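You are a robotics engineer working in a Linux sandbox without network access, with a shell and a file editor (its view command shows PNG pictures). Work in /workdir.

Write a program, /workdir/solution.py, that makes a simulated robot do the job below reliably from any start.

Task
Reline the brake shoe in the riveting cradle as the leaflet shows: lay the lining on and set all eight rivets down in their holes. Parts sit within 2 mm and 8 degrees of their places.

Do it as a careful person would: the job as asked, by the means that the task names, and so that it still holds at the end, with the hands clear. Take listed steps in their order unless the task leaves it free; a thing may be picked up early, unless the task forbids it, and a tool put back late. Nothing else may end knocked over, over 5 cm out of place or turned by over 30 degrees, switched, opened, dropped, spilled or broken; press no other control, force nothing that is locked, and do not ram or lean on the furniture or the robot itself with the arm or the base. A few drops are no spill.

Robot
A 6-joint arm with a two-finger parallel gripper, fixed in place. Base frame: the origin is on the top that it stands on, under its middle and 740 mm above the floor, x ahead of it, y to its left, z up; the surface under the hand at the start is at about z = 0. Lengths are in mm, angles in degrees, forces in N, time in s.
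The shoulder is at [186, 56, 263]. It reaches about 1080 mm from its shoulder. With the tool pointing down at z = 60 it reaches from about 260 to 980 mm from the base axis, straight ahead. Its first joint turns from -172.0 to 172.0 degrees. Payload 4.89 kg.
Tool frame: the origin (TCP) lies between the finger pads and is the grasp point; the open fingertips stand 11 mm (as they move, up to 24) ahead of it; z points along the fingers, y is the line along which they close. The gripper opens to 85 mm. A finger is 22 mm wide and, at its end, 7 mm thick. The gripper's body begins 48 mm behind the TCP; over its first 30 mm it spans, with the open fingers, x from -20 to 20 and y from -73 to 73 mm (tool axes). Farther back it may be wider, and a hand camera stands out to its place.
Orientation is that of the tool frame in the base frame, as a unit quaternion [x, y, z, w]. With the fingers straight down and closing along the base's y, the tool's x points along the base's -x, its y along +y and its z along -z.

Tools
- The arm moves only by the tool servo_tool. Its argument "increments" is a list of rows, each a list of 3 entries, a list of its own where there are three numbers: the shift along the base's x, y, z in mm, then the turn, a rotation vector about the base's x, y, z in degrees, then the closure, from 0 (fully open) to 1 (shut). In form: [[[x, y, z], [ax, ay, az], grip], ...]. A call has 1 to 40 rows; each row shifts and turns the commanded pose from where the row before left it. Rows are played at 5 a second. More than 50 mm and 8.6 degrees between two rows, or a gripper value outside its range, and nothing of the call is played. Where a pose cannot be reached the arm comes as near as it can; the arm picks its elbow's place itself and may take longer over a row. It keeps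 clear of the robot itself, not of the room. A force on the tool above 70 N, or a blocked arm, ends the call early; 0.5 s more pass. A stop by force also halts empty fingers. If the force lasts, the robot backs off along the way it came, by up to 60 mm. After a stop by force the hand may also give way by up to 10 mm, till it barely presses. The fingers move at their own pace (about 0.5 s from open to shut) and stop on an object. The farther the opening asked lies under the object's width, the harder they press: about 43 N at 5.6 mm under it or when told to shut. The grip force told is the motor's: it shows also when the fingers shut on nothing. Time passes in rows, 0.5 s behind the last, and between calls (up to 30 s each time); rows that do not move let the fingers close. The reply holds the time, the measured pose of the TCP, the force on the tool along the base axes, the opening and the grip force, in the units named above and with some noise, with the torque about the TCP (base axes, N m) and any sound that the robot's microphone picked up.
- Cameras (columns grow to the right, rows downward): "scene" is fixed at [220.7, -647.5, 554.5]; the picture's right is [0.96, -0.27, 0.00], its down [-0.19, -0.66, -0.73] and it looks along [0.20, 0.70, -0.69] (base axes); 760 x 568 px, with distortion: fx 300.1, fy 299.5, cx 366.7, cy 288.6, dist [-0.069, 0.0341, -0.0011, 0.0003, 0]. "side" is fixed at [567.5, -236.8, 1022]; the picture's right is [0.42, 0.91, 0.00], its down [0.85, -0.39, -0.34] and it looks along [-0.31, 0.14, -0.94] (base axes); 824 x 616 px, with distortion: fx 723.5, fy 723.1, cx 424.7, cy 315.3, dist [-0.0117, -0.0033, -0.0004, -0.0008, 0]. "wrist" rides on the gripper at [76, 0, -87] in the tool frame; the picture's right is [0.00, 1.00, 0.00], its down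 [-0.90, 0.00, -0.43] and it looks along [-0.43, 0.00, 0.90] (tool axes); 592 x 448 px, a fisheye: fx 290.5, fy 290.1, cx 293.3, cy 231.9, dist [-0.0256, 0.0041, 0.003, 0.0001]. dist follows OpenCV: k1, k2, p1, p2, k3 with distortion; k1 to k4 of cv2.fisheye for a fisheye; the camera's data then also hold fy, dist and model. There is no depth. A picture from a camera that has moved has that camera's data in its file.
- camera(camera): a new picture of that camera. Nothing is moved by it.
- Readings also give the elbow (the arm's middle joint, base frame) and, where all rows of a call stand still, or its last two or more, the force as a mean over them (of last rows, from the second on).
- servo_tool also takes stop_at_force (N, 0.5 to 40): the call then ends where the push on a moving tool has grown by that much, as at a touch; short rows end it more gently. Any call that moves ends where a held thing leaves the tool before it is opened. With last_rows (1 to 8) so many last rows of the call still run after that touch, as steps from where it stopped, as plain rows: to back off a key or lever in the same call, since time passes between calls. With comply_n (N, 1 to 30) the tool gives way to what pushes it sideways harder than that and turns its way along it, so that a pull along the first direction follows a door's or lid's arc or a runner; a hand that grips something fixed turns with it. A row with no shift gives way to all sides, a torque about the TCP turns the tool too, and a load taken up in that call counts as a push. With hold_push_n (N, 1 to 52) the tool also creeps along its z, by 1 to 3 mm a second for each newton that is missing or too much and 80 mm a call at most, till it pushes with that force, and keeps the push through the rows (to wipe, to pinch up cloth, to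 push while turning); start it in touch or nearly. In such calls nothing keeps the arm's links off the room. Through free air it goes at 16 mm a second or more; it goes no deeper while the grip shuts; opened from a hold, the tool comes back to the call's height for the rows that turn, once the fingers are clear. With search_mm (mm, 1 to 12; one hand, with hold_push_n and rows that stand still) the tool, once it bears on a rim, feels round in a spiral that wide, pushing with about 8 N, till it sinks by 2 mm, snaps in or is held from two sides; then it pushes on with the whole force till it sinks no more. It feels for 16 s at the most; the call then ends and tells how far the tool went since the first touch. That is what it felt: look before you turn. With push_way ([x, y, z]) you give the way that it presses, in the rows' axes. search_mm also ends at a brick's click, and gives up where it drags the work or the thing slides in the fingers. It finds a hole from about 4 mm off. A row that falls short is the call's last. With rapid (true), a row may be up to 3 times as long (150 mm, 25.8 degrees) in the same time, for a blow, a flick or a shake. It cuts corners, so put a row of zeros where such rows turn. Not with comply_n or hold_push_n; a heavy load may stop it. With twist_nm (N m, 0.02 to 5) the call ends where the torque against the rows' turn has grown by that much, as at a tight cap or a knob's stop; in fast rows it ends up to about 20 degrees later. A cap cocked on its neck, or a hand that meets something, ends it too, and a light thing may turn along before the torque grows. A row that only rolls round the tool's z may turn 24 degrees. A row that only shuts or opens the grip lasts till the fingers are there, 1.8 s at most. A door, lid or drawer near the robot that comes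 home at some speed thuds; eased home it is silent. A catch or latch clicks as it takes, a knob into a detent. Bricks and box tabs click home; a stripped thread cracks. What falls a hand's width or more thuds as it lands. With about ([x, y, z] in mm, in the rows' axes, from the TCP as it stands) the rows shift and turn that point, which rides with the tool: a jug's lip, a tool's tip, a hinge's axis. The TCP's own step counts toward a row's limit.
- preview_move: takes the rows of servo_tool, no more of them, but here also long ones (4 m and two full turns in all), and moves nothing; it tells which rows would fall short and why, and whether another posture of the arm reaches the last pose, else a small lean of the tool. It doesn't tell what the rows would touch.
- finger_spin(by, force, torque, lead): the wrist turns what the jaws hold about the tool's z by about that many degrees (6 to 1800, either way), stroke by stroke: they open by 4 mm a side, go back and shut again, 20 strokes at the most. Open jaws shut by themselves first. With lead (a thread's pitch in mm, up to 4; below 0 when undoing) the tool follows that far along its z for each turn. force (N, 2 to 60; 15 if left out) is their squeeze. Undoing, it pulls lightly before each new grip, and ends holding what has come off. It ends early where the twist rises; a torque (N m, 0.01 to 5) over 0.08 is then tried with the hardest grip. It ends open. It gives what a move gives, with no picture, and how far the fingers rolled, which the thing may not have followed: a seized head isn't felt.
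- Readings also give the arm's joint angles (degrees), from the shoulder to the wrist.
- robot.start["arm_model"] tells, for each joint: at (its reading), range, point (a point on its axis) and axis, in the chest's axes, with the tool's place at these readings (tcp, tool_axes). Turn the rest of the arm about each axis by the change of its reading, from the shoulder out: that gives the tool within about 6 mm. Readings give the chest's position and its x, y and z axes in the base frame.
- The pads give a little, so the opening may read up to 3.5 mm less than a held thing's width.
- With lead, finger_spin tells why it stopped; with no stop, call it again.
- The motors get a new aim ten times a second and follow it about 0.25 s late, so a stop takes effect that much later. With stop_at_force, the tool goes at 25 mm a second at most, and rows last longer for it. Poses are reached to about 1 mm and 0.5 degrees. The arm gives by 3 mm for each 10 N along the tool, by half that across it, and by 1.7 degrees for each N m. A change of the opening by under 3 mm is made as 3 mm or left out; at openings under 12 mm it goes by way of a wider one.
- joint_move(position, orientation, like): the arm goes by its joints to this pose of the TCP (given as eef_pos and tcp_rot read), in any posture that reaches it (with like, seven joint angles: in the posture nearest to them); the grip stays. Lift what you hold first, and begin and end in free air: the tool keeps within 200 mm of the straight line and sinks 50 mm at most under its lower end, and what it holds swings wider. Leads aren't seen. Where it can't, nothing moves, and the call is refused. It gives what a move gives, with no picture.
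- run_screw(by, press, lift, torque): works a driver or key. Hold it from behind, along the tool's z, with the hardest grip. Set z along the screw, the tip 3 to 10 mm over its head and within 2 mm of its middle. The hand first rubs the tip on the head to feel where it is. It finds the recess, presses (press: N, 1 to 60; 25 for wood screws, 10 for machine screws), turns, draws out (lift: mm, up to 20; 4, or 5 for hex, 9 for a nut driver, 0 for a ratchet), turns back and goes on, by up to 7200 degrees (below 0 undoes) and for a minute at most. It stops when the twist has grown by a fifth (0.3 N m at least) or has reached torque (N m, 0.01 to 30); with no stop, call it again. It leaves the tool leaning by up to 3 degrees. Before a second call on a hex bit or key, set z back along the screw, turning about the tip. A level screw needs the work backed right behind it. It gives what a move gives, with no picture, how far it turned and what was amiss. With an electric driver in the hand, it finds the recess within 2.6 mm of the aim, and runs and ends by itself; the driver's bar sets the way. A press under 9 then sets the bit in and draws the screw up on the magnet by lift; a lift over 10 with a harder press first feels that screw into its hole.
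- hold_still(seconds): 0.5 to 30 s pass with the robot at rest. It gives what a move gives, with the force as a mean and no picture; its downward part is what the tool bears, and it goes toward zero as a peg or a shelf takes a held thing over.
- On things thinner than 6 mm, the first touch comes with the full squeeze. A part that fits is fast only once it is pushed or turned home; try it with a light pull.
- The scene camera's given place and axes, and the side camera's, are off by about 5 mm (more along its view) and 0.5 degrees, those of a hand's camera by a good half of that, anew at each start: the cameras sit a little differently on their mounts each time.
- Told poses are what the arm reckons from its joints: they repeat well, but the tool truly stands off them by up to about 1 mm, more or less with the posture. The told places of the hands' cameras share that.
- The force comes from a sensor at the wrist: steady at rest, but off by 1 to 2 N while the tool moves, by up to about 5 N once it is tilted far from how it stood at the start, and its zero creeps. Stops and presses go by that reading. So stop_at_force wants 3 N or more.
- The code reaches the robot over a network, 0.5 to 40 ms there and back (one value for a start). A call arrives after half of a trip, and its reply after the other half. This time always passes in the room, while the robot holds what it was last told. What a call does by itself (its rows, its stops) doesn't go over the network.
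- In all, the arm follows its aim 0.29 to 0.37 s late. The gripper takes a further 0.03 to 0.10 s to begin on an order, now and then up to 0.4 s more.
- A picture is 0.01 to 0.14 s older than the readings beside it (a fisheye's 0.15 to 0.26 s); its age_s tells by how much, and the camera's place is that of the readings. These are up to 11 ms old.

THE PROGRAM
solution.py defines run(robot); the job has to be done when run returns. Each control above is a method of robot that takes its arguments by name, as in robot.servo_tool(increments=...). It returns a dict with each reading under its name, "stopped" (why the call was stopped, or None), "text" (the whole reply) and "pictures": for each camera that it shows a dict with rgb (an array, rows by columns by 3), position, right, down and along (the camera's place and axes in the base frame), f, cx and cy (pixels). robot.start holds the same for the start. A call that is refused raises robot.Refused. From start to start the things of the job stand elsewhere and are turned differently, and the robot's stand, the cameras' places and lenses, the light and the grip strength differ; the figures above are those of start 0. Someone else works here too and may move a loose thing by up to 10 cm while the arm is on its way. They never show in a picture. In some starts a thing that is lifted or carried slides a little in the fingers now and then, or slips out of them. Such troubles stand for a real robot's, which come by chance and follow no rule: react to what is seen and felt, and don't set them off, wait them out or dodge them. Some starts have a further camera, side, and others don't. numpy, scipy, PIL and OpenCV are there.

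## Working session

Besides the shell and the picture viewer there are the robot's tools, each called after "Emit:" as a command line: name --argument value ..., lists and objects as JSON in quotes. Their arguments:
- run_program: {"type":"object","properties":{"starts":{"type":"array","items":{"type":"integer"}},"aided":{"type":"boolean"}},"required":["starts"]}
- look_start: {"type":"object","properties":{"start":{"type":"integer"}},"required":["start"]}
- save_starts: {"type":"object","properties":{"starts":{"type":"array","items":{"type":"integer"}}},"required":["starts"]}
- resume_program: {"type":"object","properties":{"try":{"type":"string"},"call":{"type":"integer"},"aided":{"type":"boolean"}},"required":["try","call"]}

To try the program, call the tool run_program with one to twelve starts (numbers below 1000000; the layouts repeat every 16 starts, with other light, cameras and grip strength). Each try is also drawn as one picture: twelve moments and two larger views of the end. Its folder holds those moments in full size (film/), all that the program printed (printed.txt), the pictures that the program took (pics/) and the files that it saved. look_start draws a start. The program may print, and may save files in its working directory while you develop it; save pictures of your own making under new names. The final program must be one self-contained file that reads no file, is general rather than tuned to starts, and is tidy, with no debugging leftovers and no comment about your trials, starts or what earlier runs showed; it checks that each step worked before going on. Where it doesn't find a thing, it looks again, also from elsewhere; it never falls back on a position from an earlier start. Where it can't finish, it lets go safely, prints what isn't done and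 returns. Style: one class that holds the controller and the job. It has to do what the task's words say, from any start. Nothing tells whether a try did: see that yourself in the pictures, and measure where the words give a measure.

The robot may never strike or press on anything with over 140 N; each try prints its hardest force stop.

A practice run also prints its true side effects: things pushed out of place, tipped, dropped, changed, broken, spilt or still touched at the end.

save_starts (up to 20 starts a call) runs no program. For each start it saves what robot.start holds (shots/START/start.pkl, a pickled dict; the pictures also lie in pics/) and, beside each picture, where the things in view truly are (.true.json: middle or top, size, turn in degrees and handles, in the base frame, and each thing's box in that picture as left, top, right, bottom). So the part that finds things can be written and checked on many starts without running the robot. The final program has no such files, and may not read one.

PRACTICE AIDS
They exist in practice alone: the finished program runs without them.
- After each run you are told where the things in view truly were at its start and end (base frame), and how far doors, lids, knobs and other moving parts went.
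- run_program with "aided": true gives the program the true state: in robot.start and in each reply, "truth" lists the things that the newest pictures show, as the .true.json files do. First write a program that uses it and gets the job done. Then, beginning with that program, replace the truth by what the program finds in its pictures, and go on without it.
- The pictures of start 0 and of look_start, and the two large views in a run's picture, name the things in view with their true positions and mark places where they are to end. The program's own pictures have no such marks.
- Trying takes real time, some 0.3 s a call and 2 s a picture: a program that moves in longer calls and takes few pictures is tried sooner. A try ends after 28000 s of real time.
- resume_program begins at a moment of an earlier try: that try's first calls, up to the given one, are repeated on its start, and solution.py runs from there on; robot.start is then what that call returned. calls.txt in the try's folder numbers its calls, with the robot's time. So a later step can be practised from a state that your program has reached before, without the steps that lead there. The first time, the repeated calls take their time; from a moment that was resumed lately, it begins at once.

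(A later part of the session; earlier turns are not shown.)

View /workdir/v/a.png

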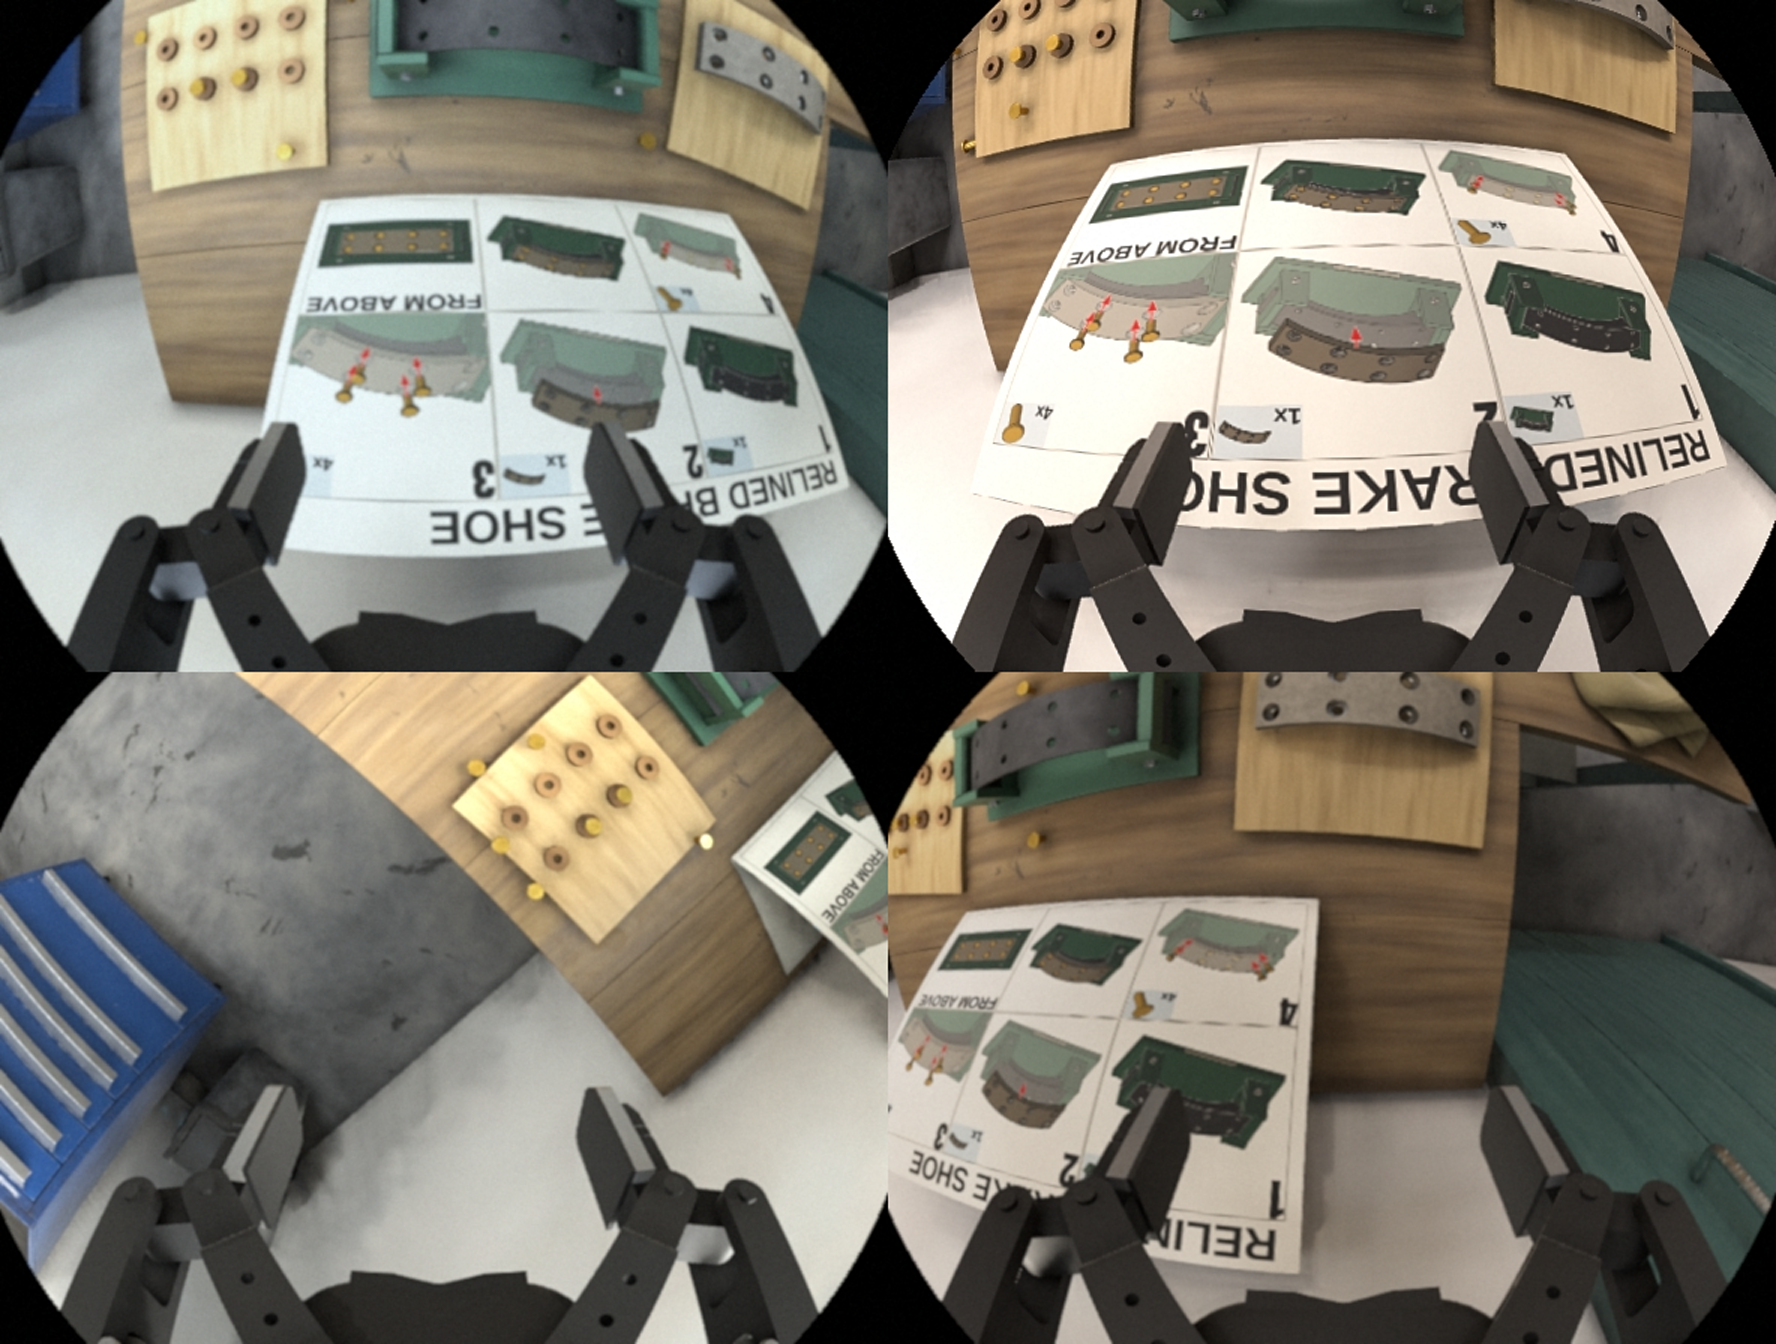

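View /workdir/v/b.png

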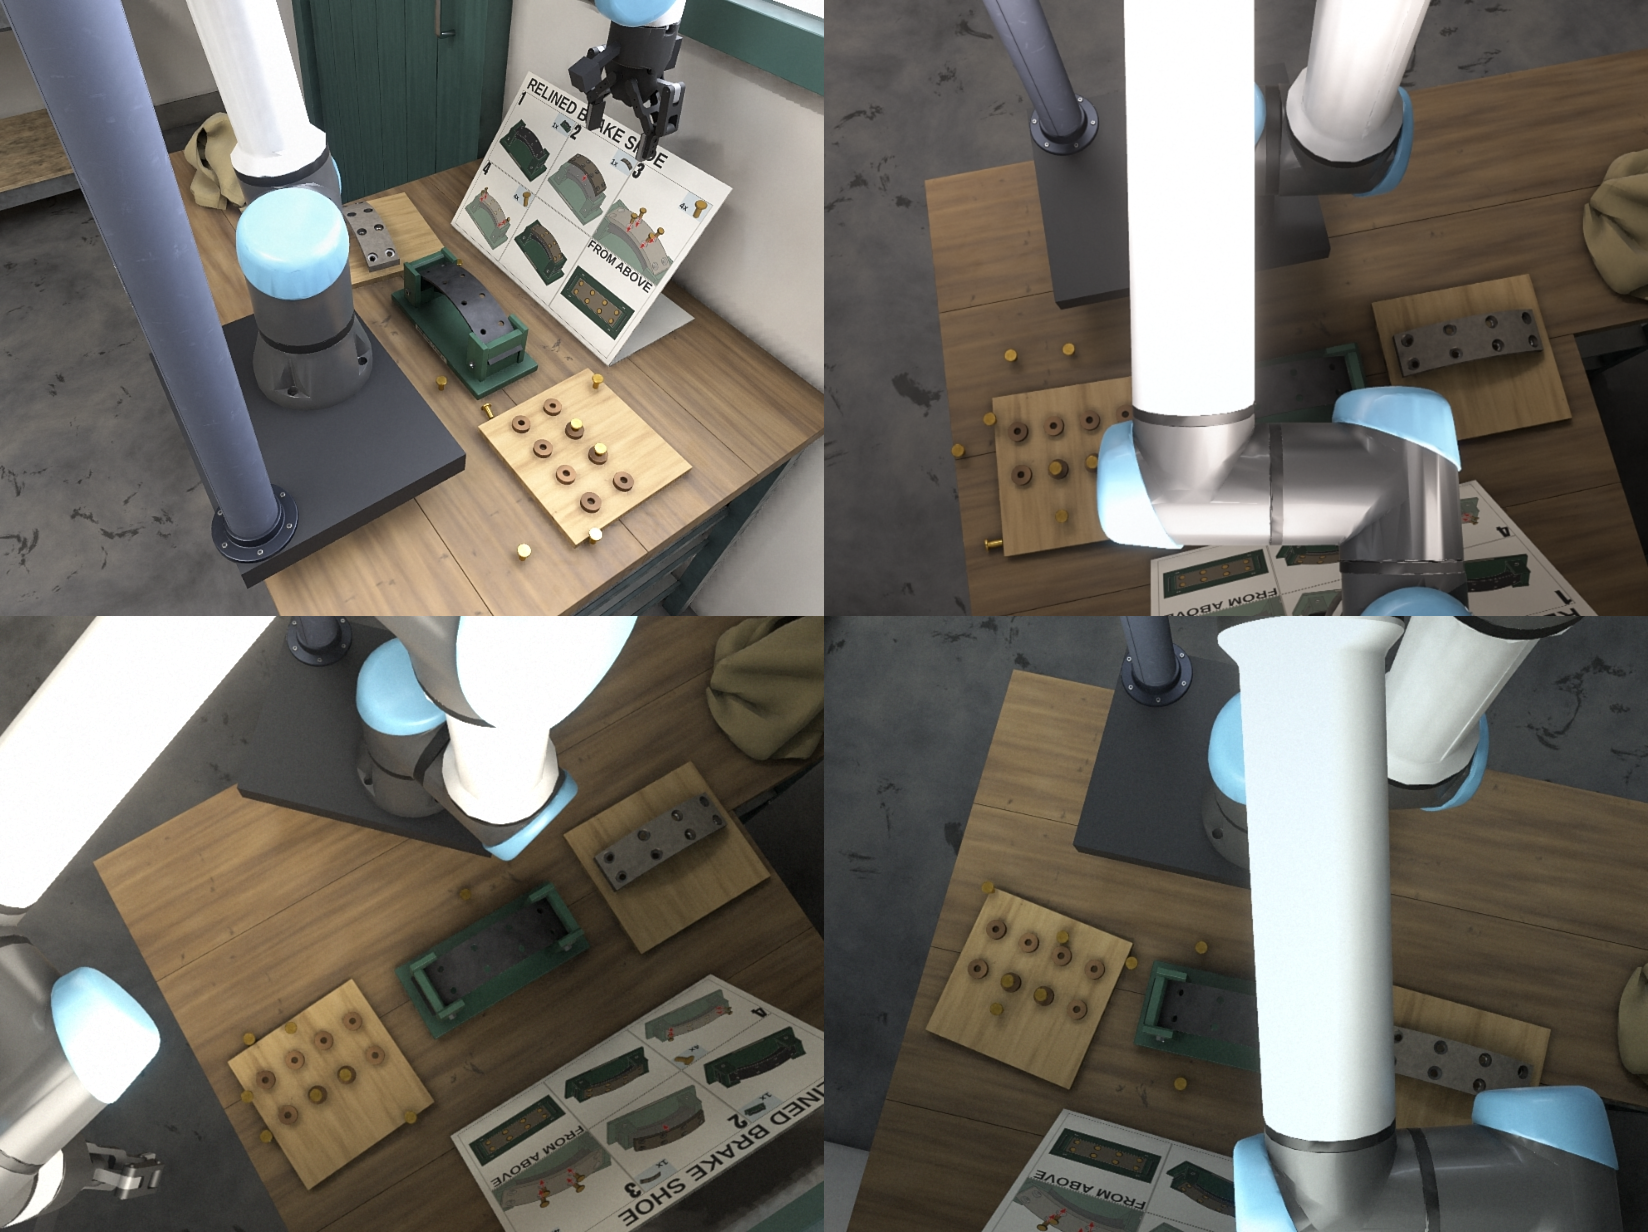

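```bash
cd /workdir; cat > solution.py <<'E'
import numpy as np, pickle, time, os
from scipy.spatial.transform import Rotation as Rot

def pose(r): return np.array(r['eef_pos'],float), Rot.from_quat(r['tcp_rot'])
def down(yaw): return Rot.from_euler('z',yaw,degrees=True)*Rot.from_quat([0,1,0,0])
def rows(p0,R0,p1,R1,g,step=40,ang=8):
    d=np.array(p1)-p0; w=(R1*R0.inv()).as_rotvec(degrees=True)
    n=int(max(1,np.ceil(np.linalg.norm(d)/step),np.ceil(np.linalg.norm(w)/ang)))
    return [[(d/n).tolist(),(w/n).tolist(),g]]*n
def run(robot):
    print(os.getcwd(), os.listdir('.'))
    st={'r':robot.start}; log=[]
    def go(p,R,g=0.0):
        p0,R0=pose(st['r'])
        t=time.time()
        r=robot.servo_tool(increments=rows(p0,R0,p,R,g))
        st['r']=r
        print('GO',p,time.time()-t,list(r['pictures']) if r.get('pictures') else None); print(r['text'])
        return r
    def pic(name):
        t=time.time()
        r=robot.camera(camera='wrist')
        print('PIC',name,time.time()-t,[k for k in r]); print(r['text'])
        log.append((name,r))
    go([400,-300,330],down(0))
    go([380,-60,300],down(0)); pic('a')
    go([340,-60,200],down(0)); pic('b')
    go([320,-60,140],down(0)); pic('c')
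    go([320,-120,140],down(0)); pic('d')
    go([320,0,140],down(0)); pic('e')
    go([320,213,200],down(0)); pic('f')
    go([310,213,90],down(0)); pic('g')
    go([320,213,250],down(0))
    go([340,-320,250],down(0))
    go([348,-328,60],down(0)); pic('h')
    go([348,-328,60],down(0),1.0); pic('i')
    go([348,-328,60],down(0),0.7); pic('j')
    go([348,-328,200],down(0),0.7)
    p0,R0=pose(st['r'])
    for tgt in ([225,-30,25],[209,-93,25],[212,-173,25],[167,-301,25]):
        for yaw in (0,90,-90,170,-170):
            rr=rows(p0,R0,[tgt[0],tgt[1],200],down(yaw),0.7,100,30)+[[[0,0,-35],[0,0,0],0.7]]*5
            r=robot.preview_move(increments=rr)
            print(tgt,yaw,len(rr),r['text'], {k:v for k,v in r.items() if k!='text'})
    pickle.dump(log,open('log.pkl','wb'))
E
```

```text
(no output)
```

Emit:
run_program --starts '[0]' --aided true

```text
start 0: the program ran to its end; ended at 23 s after 44 calls; force stops 0; side effects: none; picture: runs/002_start0/film.png
truly, at the start (base frame, mm): new brake lining middle [286.0, 213.0, 32.0], turned -98.0 degrees; brass rivet middle [225.0, -30.0, 10.0], turned -107.0 degrees; brass rivet middle [396.0, -188.0, 10.0], turned 53.0 degrees; brass rivet middle [281.0, -229.0, 22.0], turned -98.0 degrees; brass rivet middle [348.0, -305.0, 22.0], turned -90.0 degrees; brass rivet middle [167.0, -301.0, 10.0], turned -59.0 degrees; brass rivet middle [348.0, -351.0, 22.0], turned -90.0 degrees; brass rivet middle [252.0, -377.0, 22.0], turned -80.0 degrees; brass rivet middle [427.0, -420.0, 22.0], turned 135.0 degrees; rivet board middle [343.0, -328.0, 10.0], turned -90.0 degrees
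truly, at the end (base frame, mm): new brake lining middle [286.0, 213.0, 32.0], turned -98.0 degrees; brass rivet middle [225.0, -30.0, 10.0], turned -107.0 degrees; brass rivet middle [396.0, -188.0, 10.0], turned 53.0 degrees; brass rivet middle [281.0, -229.0, 22.0], turned -98.0 degrees; brass rivet middle [348.0, -305.0, 22.0], turned -90.0 degrees; brass rivet middle [167.0, -301.0, 10.0], turned -59.0 degrees; brass rivet middle [348.0, -351.0, 22.0], turned -90.0 degrees; brass rivet middle [252.0, -377.0, 22.0], turned -80.0 degrees; brass rivet middle [427.0, -420.0, 22.0], turned 135.0 degrees; rivet board middle [343.0, -328.0, 10.0], turned -90.0 degrees; riveting cradle middle [310.0, -75.0, 49.0], turned -90.0 degrees; relining leaflet middle [571.0, -56.0, 133.0], turned -92.0 degrees
ntre': [252.0, -377.0, 22.0], 'size': [16.0, 16.0, 21.0], 'yaw': -80.0, 'tilt': 0, 'foot_top_z': [12.0, 33.0]}, {'name': 'brass rivet', 'centre': [427.0, -420.0, 22.0], 'size': [16.0, 16.0, 21.0], 'yaw': 135.0, 'tilt': 0, 'foot_top_z': [12.0, 33.0]}, {'name': 'rivet board', 'centre': [343.0, -328.0, 10.0], 'size': [200.0, 200.0, 20.0], 'yaw': -90.0, 'tilt': 0, 'foot_top_z': [0.0, 20.0]}, {'name': 'riveting cradle', 'centre': [310.0, -75.0, 49.0], 'size': [250.0, 110.0, 98.0], 'yaw': -90.0, 'tilt': 0, 'foot_top_z': [0.0, 98.0]}, {'name': 'relining leaflet', 'centre': [571.0, -56.0, 133.0], 'size': [420.0, 193.0, 265.0], 'yaw': -92.0, 'tilt': 0, 'foot_top_z': [0.0, 265.0]}], 'pictures': {}}
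[167, -301, 25] -170 11 every row is in reach {'stopped': None, 'every row is in reach': '', 'truth': [{'name': 'new brake lining', 'centre': [286.0, 213.0, 32.0], 'size': [188.0, 56.0, 40.0], 'yaw': -98.0, 'tilt': 0, 'foot_top_z': [12.0, 52.0]}, {'name': 'brass rivet', 'centre': [225.0, -30.0, 10.0], 'size': [16.0, 16.0, 21.0], 'yaw': -107.0, 'tilt': 0, 'foot_top_z': [0.0, 21.0]}, {'name': 'brass rivet', 'centre': [396.0, -188.0, 10.0], 'size': [16.0, 16.0, 21.0], 'yaw': 53.0, 'tilt': 0, 'foot_top_z': [0.0, 21.0]}, {'name': 'brass rivet', 'centre': [281.0, -229.0, 22.0], 'size': [16.0, 16.0, 21.0], 'yaw': -98.0, 'tilt': 0, 'foot_top_z': [12.0, 33.0]}, {'name': 'brass rivet', 'centre': [348.0, -305.0, 22.0], 'size': [16.0, 16.0, 21.0], 'yaw': -90.0, 'tilt': 0, 'foot_top_z': [12.0, 33.0]}, {'name': 'brass rivet', 'centre': [167.0, -301.0, 10.0], 'size': [16.0, 16.0, 21.0], 'yaw': -59.0, 'tilt': 0, 'foot_top_z': [0.0, 21.0]}, {'name': 'brass rivet', 'centre': [348.0, -351.0, 22.0], 'size': [16.0, 16.0, 21.0], 'yaw': -90.0, 'tilt': 0, 'foot_top_z': [12.0, 33.0]}, {'name': 'brass rivet', 'centre': [252.0, -377.0, 22.0], 'size': [16.0, 16.0, 21.0], 'yaw': -80.0, 'tilt': 0, 'foot_top_z': [12.0, 33.0]}, {'name': 'brass rivet', 'centre': [427.0, -420.0, 22.0], 'size': [16.0, 16.0, 21.0], 'yaw': 135.0, 'tilt': 0, 'foot_top_z': [12.0, 33.0]}, {'name': 'rivet board', 'centre': [343.0, -328.0, 10.0], 'size': [200.0, 200.0, 20.0], 'yaw': -90.0, 'tilt': 0, 'foot_top_z': [0.0, 20.0]}, {'name': 'riveting cradle', 'centre': [310.0, -75.0, 49.0], 'size': [250.0, 110.0, 98.0], 'yaw': -90.0, 'tilt': 0, 'foot_top_z': [0.0, 98.0]}, {'name': 'relining leaflet', 'centre': [571.0, -56.0, 133.0], 'size': [420.0, 193.0, 265.0], 'yaw': -92.0, 'tilt': 0, 'foot_top_z': [0.0, 265.0]}], 'pictures': {}}
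```

```bash
cd /workdir; ls -R runs/002_start0 | head -70; ls; cut -c1-220 runs/002_start0/printed.txt | head -60; grep '^\[' runs/002_start0/printed.txt | cut -d'{' -f1 | cut -c1-400; cat runs/002_start0/calls.txt | cut -c1-150 | head
```

```text
runs/002_start0:
calls.txt
film
film.png
log.pkl
pics
printed.txt
solution.py

runs/002_start0/film:
00_0s.png
01_0s.png
02_6s.png
03_6s.png
04_11s.png
05_11s.png
06_17s.png
07_17s.png
08_23s.png
09_23s.png
10_23s.png
11_23s.png

runs/002_start0/pics:
000_scene.json
000_scene.png
000_side.json
000_side.png
000_wrist.json
000_wrist.png
003_wrist.json
003_wrist.png
005_wrist.json
005_wrist.png
008_wrist.json
008_wrist.png
010_wrist.json
010_wrist.png
012_wrist.json
012_wrist.png
014_wrist.json
014_wrist.png
017_wrist.json
017_wrist.png
022_wrist.json
022_wrist.png
024_wrist.json
024_wrist.png
026_wrist.json
026_wrist.png
pics
runs
shots
solution.py
start0
v
/workdir/runs/002_start0 ['.link', 'solution.py', 'printed.txt', 'pics']
GO [400, -300, 330] 1.0993571281433105 None
time_s: 1.4
eef_pos: [399.1, -299.8, 330.4]
tcp_rot: [0.0, 1.0, -0.002, 0.0]
force: [0.3, -0.3, 0.1]
moment: [0.05, 0.04, 0.04]
opening: 85.2
grip_force: 0.1
joint angles: [-58.6, -5.9, 0.0, 112.8, 107.1, 90.1, -58.7]
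elbow: [43.0, 40.9, 686.1]
joints allow a turn about the tool's z of: [230.0, -110.0]
chest position: [-0.3, -0.1, 263.1]
chest axes: [[1.0, 0.0, 0.0], [0.0, 1.0, 0.0], [0.0, 0.0, 1.0]]
GO [380, -60, 300] 1.1716489791870117 None
time_s: 3.5
eef_pos: [380.3, -59.9, 299.7]
tcp_rot: [0.0, 1.0, -0.002, 0.0]
force: [0.5, -0.3, -0.1]
moment: [0.04, 0.05, 0.02]
opening: 85.2
grip_force: 0.2
joint angles: [-34.8, -25.2, 0.0, 130.9, 105.8, 90.2, -34.8]
elbow: [-84.0, 108.7, 647.8]
joints allow a turn about the tool's z of: [210.0, -140.0]
chest position: [-0.3, -0.1, 263.1]
chest axes: [[1.0, 0.0001, 0.0], [-0.0001, 1.0, 0.0], [0.0, 0.0, 1.0]]
PIC a 1.5138864517211914 ['stopped', 'text', 'taken', 'truth', 'pictures']
taken
GO [340, -60, 200] 0.9367556571960449 None
time_s: 4.7
eef_pos: [340.4, -60.4, 200.5]
tcp_rot: [-0.001, 1.0, 0.003, 0.0]
force: [0.4, 0.2, 0.5]
moment: [-0.04, 0.06, 0.05]
opening: 85.2
grip_force: 0.0
joint angles: [-40.2, -25.1, 0.0, 146.6, 121.3, 89.8, -40.3]
elbow: [-73.0, 122.1, 648.2]
joints allow a turn about the tool's z of: [210.0, -130.0]
chest position: [-0.3, -0.1, 263.1]
chest axes: [[1.0, 0.0, 0.0], [0.0, 1.0, 0.0], [0.0, 0.0, 1.0]]
PIC b 1.3865911960601807 ['stopped', 'text', 'taken', 'truth', 'pictures']
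taken
GO [320, -60, 140] 0.9024965763092041 None
time_s: 5.7
eef_pos: [319.6, -59.1, 140.0]
tcp_rot: [-0.001, 1.0, 0.003, -0.001]
force: [0.2, -0.5, 0.1]
moment: [0.07, 0.02, 0.02]
opening: 85.2
grip_force: 0.1
joint angles: [-43.2, -19.5, 0.0, 155.4, 135.6, 89.9, -43.3]
elbow: [-39.1, 102.0, 663.9]
joints allow a turn about the tool's z of: [210.0, -130.0]
chest position: [-0.3, -0.1, 263.1]
chest axes: [[1.0, 0.0, 0.0], [0.0, 1.0, 0.0], [0.0, 0.0, 1.0]]
PIC c 1.7405776977539062 ['stopped', 'text', 'taken', 'truth', 'pictures']
taken
GO [320, -120, 140] 0.8576016426086426 None
[225, -30, 25] 0 9 would fall short: row 4, 5, 6, 7, 8, 9 (row 4: the arm would meet the robot's body; short by 55.0 mm and 0.0 degrees; no clear posture reaches the last pose from here; it does with the tool turned by [0.0, 30.0, 0.0] degrees about the base axes) 
[225, -30, 25] 90 9 would fall short: row 4, 5, 6, 7, 8, 9 (row 4: the arm would meet the robot's body; short by 40.0 mm and 12.0 degrees; no clear posture reaches the last pose from here; it does with the tool turned by [-11.0, 11.0, 0.0] degrees about the base axes) 
[225, -30, 25] -90 9 would fall short: row 4, 5, 6, 7, 8, 9 (row 4: the arm would meet the robot's body; short by 77.0 mm and 22.0 degrees; no clear posture reaches the last pose from here; it does with the tool turned by [0.0, 30.0, 0.0] degrees about the base axes) 
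[225, -30, 25] 170 11 would fall short: row 4, 5, 6, 7, 8, 9, 10, 11 (row 4: joint 6 at its end (1 is at the shoulder); short by 6.0 mm and 3.0 degrees; no clear posture reaches the last pose from here; it does with the tool turned by [-9.0, 12.0, 0.0] degrees about the base axes) 
[225, -30, 25] -170 11 would fall short: row 5, 6, 7, 8, 9, 10, 11 (row 5: the arm would meet the robot's body; short by 6.0 mm and 3.0 degrees; no clear posture reaches the last pose from here; it does with the tool turned by [15.0, 3.0, 0.0] degrees about the base axes) 
[209, -93, 25] 0 8 would fall short: row 3, 4, 5, 6, 7, 8 (row 3: the arm would meet the robot's body; short by 34.0 mm and 0.0 degrees; no clear posture reaches the last pose from here; it does with the tool turned by [-11.0, 11.0, 0.0] degrees about the base axes) 
[209, -93, 25] 90 9 would fall short: row 4, 5, 6, 7, 8, 9 (row 4: the arm would meet the robot's body; short by 23.0 mm and 8.0 degrees; no clear posture reaches the last pose from here; it does with the tool turned by [-11.0, 11.0, 0.0] degrees about the base axes) 
[209, -93, 25] -90 9 would fall short: row 4, 5, 6, 7, 8, 9 (row 4: the arm would meet the robot's body; short by 48.0 mm and 16.0 degrees; no clear posture reaches the last pose from here; it does with the tool turned by [0.0, 30.0, 0.0] degrees about the base axes) 
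[209, -93, 25] 170 11 would fall short: row 4, 5, 6, 7, 8, 9, 10, 11 (row 4: joint 6 at its end (1 is at the shoulder); short by 15.0 mm and 9.0 degrees; no clear posture reaches the last pose from here; it does with the tool turned by [-9.0, 12.0, 0.0] degrees about the base axes) 
[209, -93, 25] -170 11 would fall short: row 6, 7, 8, 9, 10, 11 (row 6: the arm would meet the robot's body; short by 33.0 mm and 21.0 degrees; no clear posture reaches the last pose from here; it does with the tool turned by [15.0, 3.0, 0.0] degrees about the base axes) 
[212, -173, 25] 0 8 would fall short: row 5, 6, 7, 8 (row 5: the arm would meet the robot's body; short by 19.0 mm and 0.0 degrees; another posture of the arm reaches the last pose) 
[212, -173, 25] 90 9 would fall short: row 6, 7, 8, 9 (row 6: the arm would meet the robot's body; short by 19.0 mm and 0.0 degrees; no clear posture reaches the last pose from here; it does with the tool turned by [-11.0, 11.0, 0.0] degrees about the base axes) 
[212, -173, 25] -90 9 would fall short: row 6, 7, 8, 9 (row 6: the arm would meet the robot's body; short by 18.0 mm and 0.0 degrees; no clear posture reaches the last pose from here; it does with the tool turned by [11.0, 11.0, 0.0] degrees about the base axes) 
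[212, -173, 25] 170 11 would fall short: row 4, 5, 6, 7, 8, 9, 10, 11 (row 4: joint 6 at its end (1 is at the shoulder); short by 14.0 mm and 12.0 degrees; another posture of the arm reaches the last pose) 
[212, -173, 25] -170 11 would fall short: row 8, 9, 10, 11 (row 8: the arm would meet the robot's body; short by 19.0 mm and 0.0 degrees; another posture of the arm reaches the last pose) 
[167, -301, 25] 0 7 every row is in reach 
[167, -301, 25] 90 9 would fall short: row 4, 5, 6, 7, 8, 9 (row 4: joint 6 at its end (1 is at the shoulder); short by 15.0 mm and 7.0 degrees; another posture of the arm reaches the last pose) 
[167, -301, 25] -90 9 every row is in reach 
[167, -301, 25] 170 11 would fall short: row 4, 5, 6, 7, 8, 9, 10, 11 (row 4: joint 6 at its end (1 is at the shoulder); short by 21.0 mm and 18.0 degrees; another posture of the arm reaches the last pose) 
[167, -301, 25] -170 11 every row is in reach 
1 1.4 s servo_tool
2 3.5 s servo_tool
3 3.5 s camera
4 4.7 s servo_tool
5 4.7 s camera
6 5.7 s servo_tool
7 5.7 s camera
8 6.7 s servo_tool
9 6.7 s camera
10 8.1 s servo_tool
```

```bash
cd /workdir; cat > mont.py <<'E'
import cv2,numpy as np,sys
def mont(files,out,cols=2,scale=1.5,crop=None,gain=1.0):
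    ims=[]
    for f in files:
        im=cv2.imread(f) if isinstance(f,str) else f
        if crop: im=im[crop[1]:crop[3],crop[0]:crop[2]]
        im=cv2.resize(im,None,fx=scale,fy=scale,interpolation=cv2.INTER_CUBIC)
        if gain!=1: im=(255*(im/255.)**(1/gain)).astype(np.uint8)
        if isinstance(f,str): cv2.putText(im,'/'.join(f.split('/')[-3::2]),(3,14),0,0.45,(0,255,255),1)
        ims.append(im)
    h=max(i.shape[0] for i in ims); w=max(i.shape[1] for i in ims)
    ims=[cv2.copyMakeBorder(i,0,h-i.shape[0],0,w-i.shape[1],0) for i in ims]
    while len(ims)%cols: ims.append(np.zeros_like(ims[0]))
    cv2.imwrite(out,np.vstack([np.hstack(ims[i:i+cols]) for i in range(0,len(ims),cols)]))
if __name__=='__main__':
    import argparse
    a=argparse.ArgumentParser(); a.add_argument('files',nargs='+'); a.add_argument('-c',type=int,default=2); a.add_argument('-s',type=float,default=1.3); a.add_argument('--crop',type=int,nargs=4); a.add_argument('-g',type=float,default=1.0); a.add_argument('-o',default='v/a.png')
    a=a.parse_args(); mont(a.files,a.o,a.c,a.s,a.crop,a.g)
E
P=runs/002_start0/pics; python3 mont.py $P/003_wrist.png $P/005_wrist.png $P/008_wrist.png $P/010_wrist.png -s 1.4; python3 mont.py $P/014_wrist.png $P/017_wrist.png $P/022_wrist.png $P/026_wrist.png -s 1.4 -o v/b.png; grep -A3 '^GO' runs/002_start0/printed.txt | grep -v tcp_rot | cut -c1-100 | tail -40
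```

```text
--
GO [320, -120, 140] 0.8576016426086426 None
time_s: 6.7
eef_pos: [320.2, -120.7, 139.9]
--
GO [320, 0, 140] 1.0715992450714111 None
time_s: 8.1
eef_pos: [320.2, 0.5, 140.0]
--
GO [320, 213, 200] 1.3457772731781006 None
time_s: 10.1
eef_pos: [319.8, 212.3, 199.7]
--
GO [310, 213, 90] 1.1487271785736084 None
time_s: 11.3
eef_pos: [310.0, 213.4, 90.4]
--
GO [320, 213, 250] 1.1361665725708008 None
time_s: 12.7
eef_pos: [320.9, 212.3, 249.5]
--
GO [340, -320, 250] 3.4168784618377686 None
time_s: 16.9
eef_pos: [340.0, -318.5, 249.8]
--
GO [348, -328, 60] 2.8821964263916016 None
time_s: 19.4
eef_pos: [348.1, -328.5, 59.6]
--
GO [348, -328, 60] 0.7930245399475098 None
time_s: 20.2
eef_pos: [348.1, -328.5, 59.5]
--
GO [348, -328, 60] 1.1561405658721924 None
time_s: 21.6
eef_pos: [348.4, -327.5, 60.5]
--
GO [348, -328, 200] 1.3158879280090332 None
time_s: 23.2
eef_pos: [347.8, -328.0, 200.1]
```

View /workdir/v/a.png

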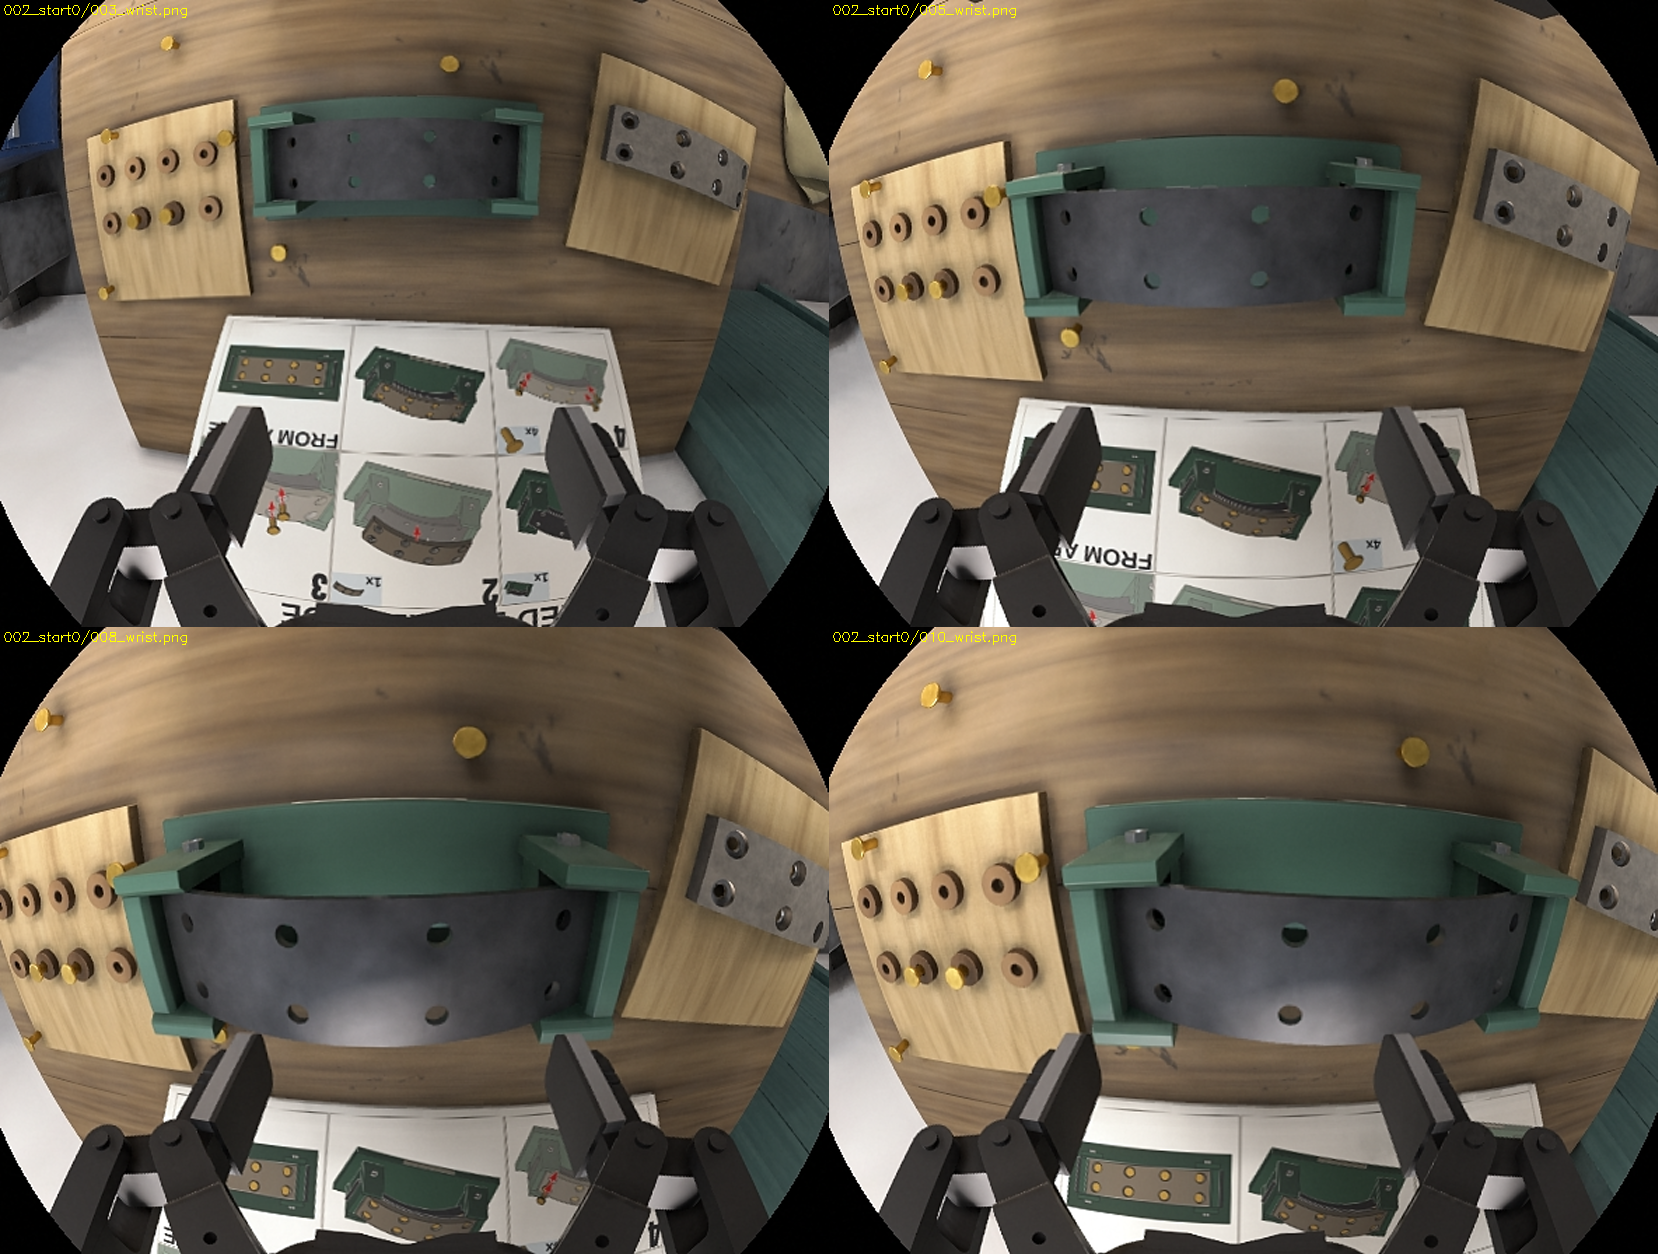

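View /workdir/v/b.png

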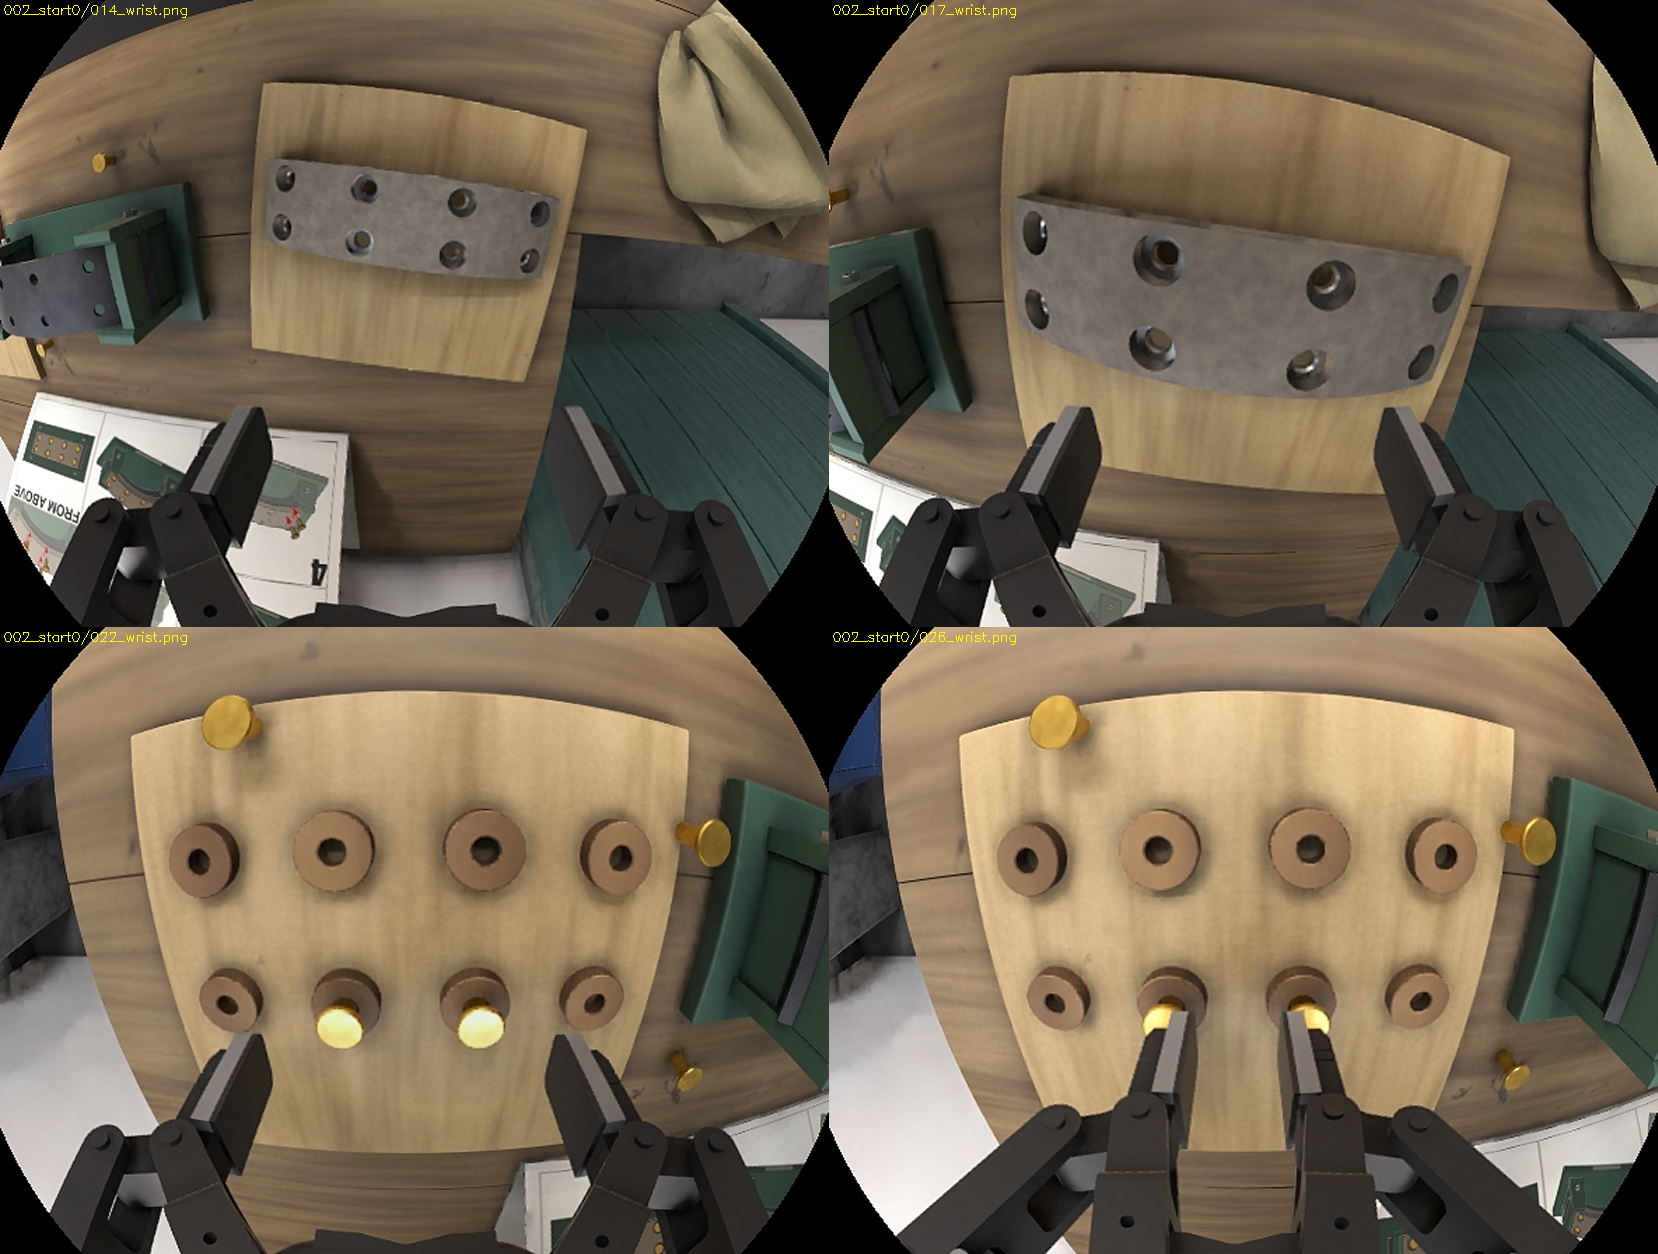

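```bash
cd /workdir; cat > geo.py <<'E'
import numpy as np, cv2, json
from scipy.spatial.transform import Rotation as Rot
class Cam:
    def __init__(s,p):
        s.p=np.array(p['position'],float)
        M=np.array([p['right'],p['down'],p['along']],float); u,_,vt=np.linalg.svd(M); s.R=u@vt
        s.f=np.array([p['f'],p.get('fy',p['f'])]); s.c=np.array([p['cx'],p['cy']]); s.k=np.array(p.get('dist',[0]*5),float); s.fish=p.get('model')=='fisheye'
        s.rgb=p.get('rgb')
    def proj(s,X):
        q=(np.asarray(X,float)-s.p)@s.R.T
        if s.fish:
            r=np.hypot(q[...,0],q[...,1])+1e-9; t=np.arctan2(r,q[...,2]); t2=t*t
            d=t*(1+t2*(s.k[0]+t2*(s.k[1]+t2*(s.k[2]+t2*s.k[3]))))
            return q[...,:2]*(d/r)[...,None]*s.f+s.c
        x=q[...,0]/q[...,2]; y=q[...,1]/q[...,2]; r2=x*x+y*y; k=s.k
        g=1+r2*(k[0]+r2*(k[1]+r2*k[4]))
        return np.stack([x*g+2*k[2]*x*y+k[3]*(r2+2*x*x), y*g+k[2]*(r2+2*y*y)+2*k[3]*x*y],-1)*s.f+s.c
    def ray(s,uv):
        uv=np.asarray(uv,float); m=(uv-s.c)/s.f
        if s.fish:
            d=np.linalg.norm(m,axis=-1)+1e-12; t=d.copy()
            for _ in range(8):
                t2=t*t; t=d/(1+t2*(s.k[0]+t2*(s.k[1]+t2*(s.k[2]+t2*s.k[3]))))
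            q=np.concatenate([m*(np.sin(t)/d)[...,None],np.cos(t)[...,None]],-1)
        else:
            K=np.array([[s.f[0],0,s.c[0]],[0,s.f[1],s.c[1]],[0,0,1]])
            m=cv2.undistortPoints(uv.reshape(-1,1,2),K,s.k).reshape(uv.shape)
            q=np.concatenate([m,np.ones(m.shape[:-1]+(1,))],-1); q/=np.linalg.norm(q,axis=-1,keepdims=True)
        return q@s.R
    def onz(s,uv,z):
        d=s.ray(uv); return s.p+d*((z-s.p[2])/d[...,2])[...,None]
def load(f):
    p=json.load(open(f+'.json')); p['rgb']=cv2.imread(f+'.png')[...,::-1].copy(); return Cam(p)
def tri(obs):
    A=np.zeros((3,3)); b=np.zeros(3)
    for c,uv in obs:
        d=c.ray(uv); P=np.eye(3)-np.outer(d,d); A+=P; b+=P@c.p
    X=np.linalg.solve(A,b)
    return X,[round(float(np.linalg.norm(c.proj(X)-uv)),1) for c,uv in obs]
E
cat > solution.py <<'E'
import numpy as np, pickle, time, os
from scipy.spatial.transform import Rotation as Rot

def pose(r): return np.array(r['eef_pos'],float), Rot.from_quat(r['tcp_rot'])
def down(yaw,tilt=0,roll=0): return Rot.from_euler('z',yaw,degrees=True)*Rot.from_euler('x',roll,degrees=True)*Rot.from_euler('y',tilt,degrees=True)*Rot.from_quat([0,1,0,0])
def rows(p0,R0,p1,R1,g,step=40,ang=8):
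    d=np.array(p1)-p0; w=(R1*R0.inv()).as_rotvec(degrees=True)
    n=int(max(1,np.ceil(np.linalg.norm(d)/step),np.ceil(np.linalg.norm(w)/ang)))
    return [[(d/n).tolist(),(w/n).tolist(),g]]*n
def run(robot):
    st={'r':robot.start}; log=[]
    st['p'],st['R']=pose(robot.start)
    def go(p,R,g=0.0,still=2):
        p=np.array(p,float)
        r=robot.servo_tool(increments=rows(st['p'],st['R'],p,R,g)+[[[0,0,0],[0,0,0],g]]*still)
        st['r']=r; st['p']=p; st['R']=R
        q,Q=pose(r)
        print('GO',p,'err',(q-p).round(2),(Q*R.inv()).as_rotvec(degrees=True).round(2),r['stopped'],r['opening'],r['force'],r['joint angles'])
        return r
    def pic(name):
        r=robot.camera(camera='wrist')
        log.append((name,st['r'],r['pictures']['wrist']))
    go([400,-300,330],down(0))
    go([380,-75,250],down(0))
    go([350,-75,135],down(0)); pic('c')
    for i in range(8): go([350,-75+0.25*(i+1),135],down(0))
    for i in range(8): go([350,-73-0.25*(i+1),135],down(0))
    for i in range(6): go([350+0.25*(i+1),-75,135],down(0))
    for i in range(6): go([351.5,-75,135+0.25*(i+1)],down(0))
    go([370,-75,135],down(0)); pic('c')
    go([360,-140,135],down(0,0,20)); pic('c')
    go([360,-10,135],down(0,0,-20)); pic('c')
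    go([330,-75,150],down(0,-20)); pic('c')
    go([310,-75,150],down(-90)); pic('c')
    go([310,-20,130],down(-90)); pic('c')
    go([310,-130,130],down(-90)); pic('c')
    go([310,-130,130],down(-90,20)); pic('c')
    go([310,-75,150],down(-180)); pic('c')
    go([310,-75,150],down(-180,-20)); pic('c')
    go([330,-75,170],down(-90))
    go([330,213,170],down(-90));pic('l')
    go([300,213,90],down(-90));pic('l')
    go([300,280,90],down(-90));pic('l')
    go([330,213,110],down(0));pic('l')
    go([340,213,70],down(0));pic('l')
    go([340,150,70],down(0,0,25));pic('l')
    go([340,280,70],down(0,0,-25));pic('l')
    go([300,213,80],down(0,-25));pic('l')
    go([340,213,250],down(0))
    go([340,-320,250],down(0))
    go([360,-305,150],down(0),0.5)
    go([396,-188,150],down(0),0.6)
    go([396,-188,120],down(-90),0.6); pic('r')
    go([420,-200,50],down(-90),0.6); pic('r')
    go([420,-200,50],down(-90,-25),0.6); pic('r')
    go([400,-250,200],down(-90),0.6)
    for g in (0,0.2,0.4,0.5,0.6,0.7,0.75,0.8,0.85,0.9,1.0):
        go([400,-250,200],down(-90),g); pic('g')
    pickle.dump(log,open('log.pkl','wb'))
E
```

```text
(no output)
```

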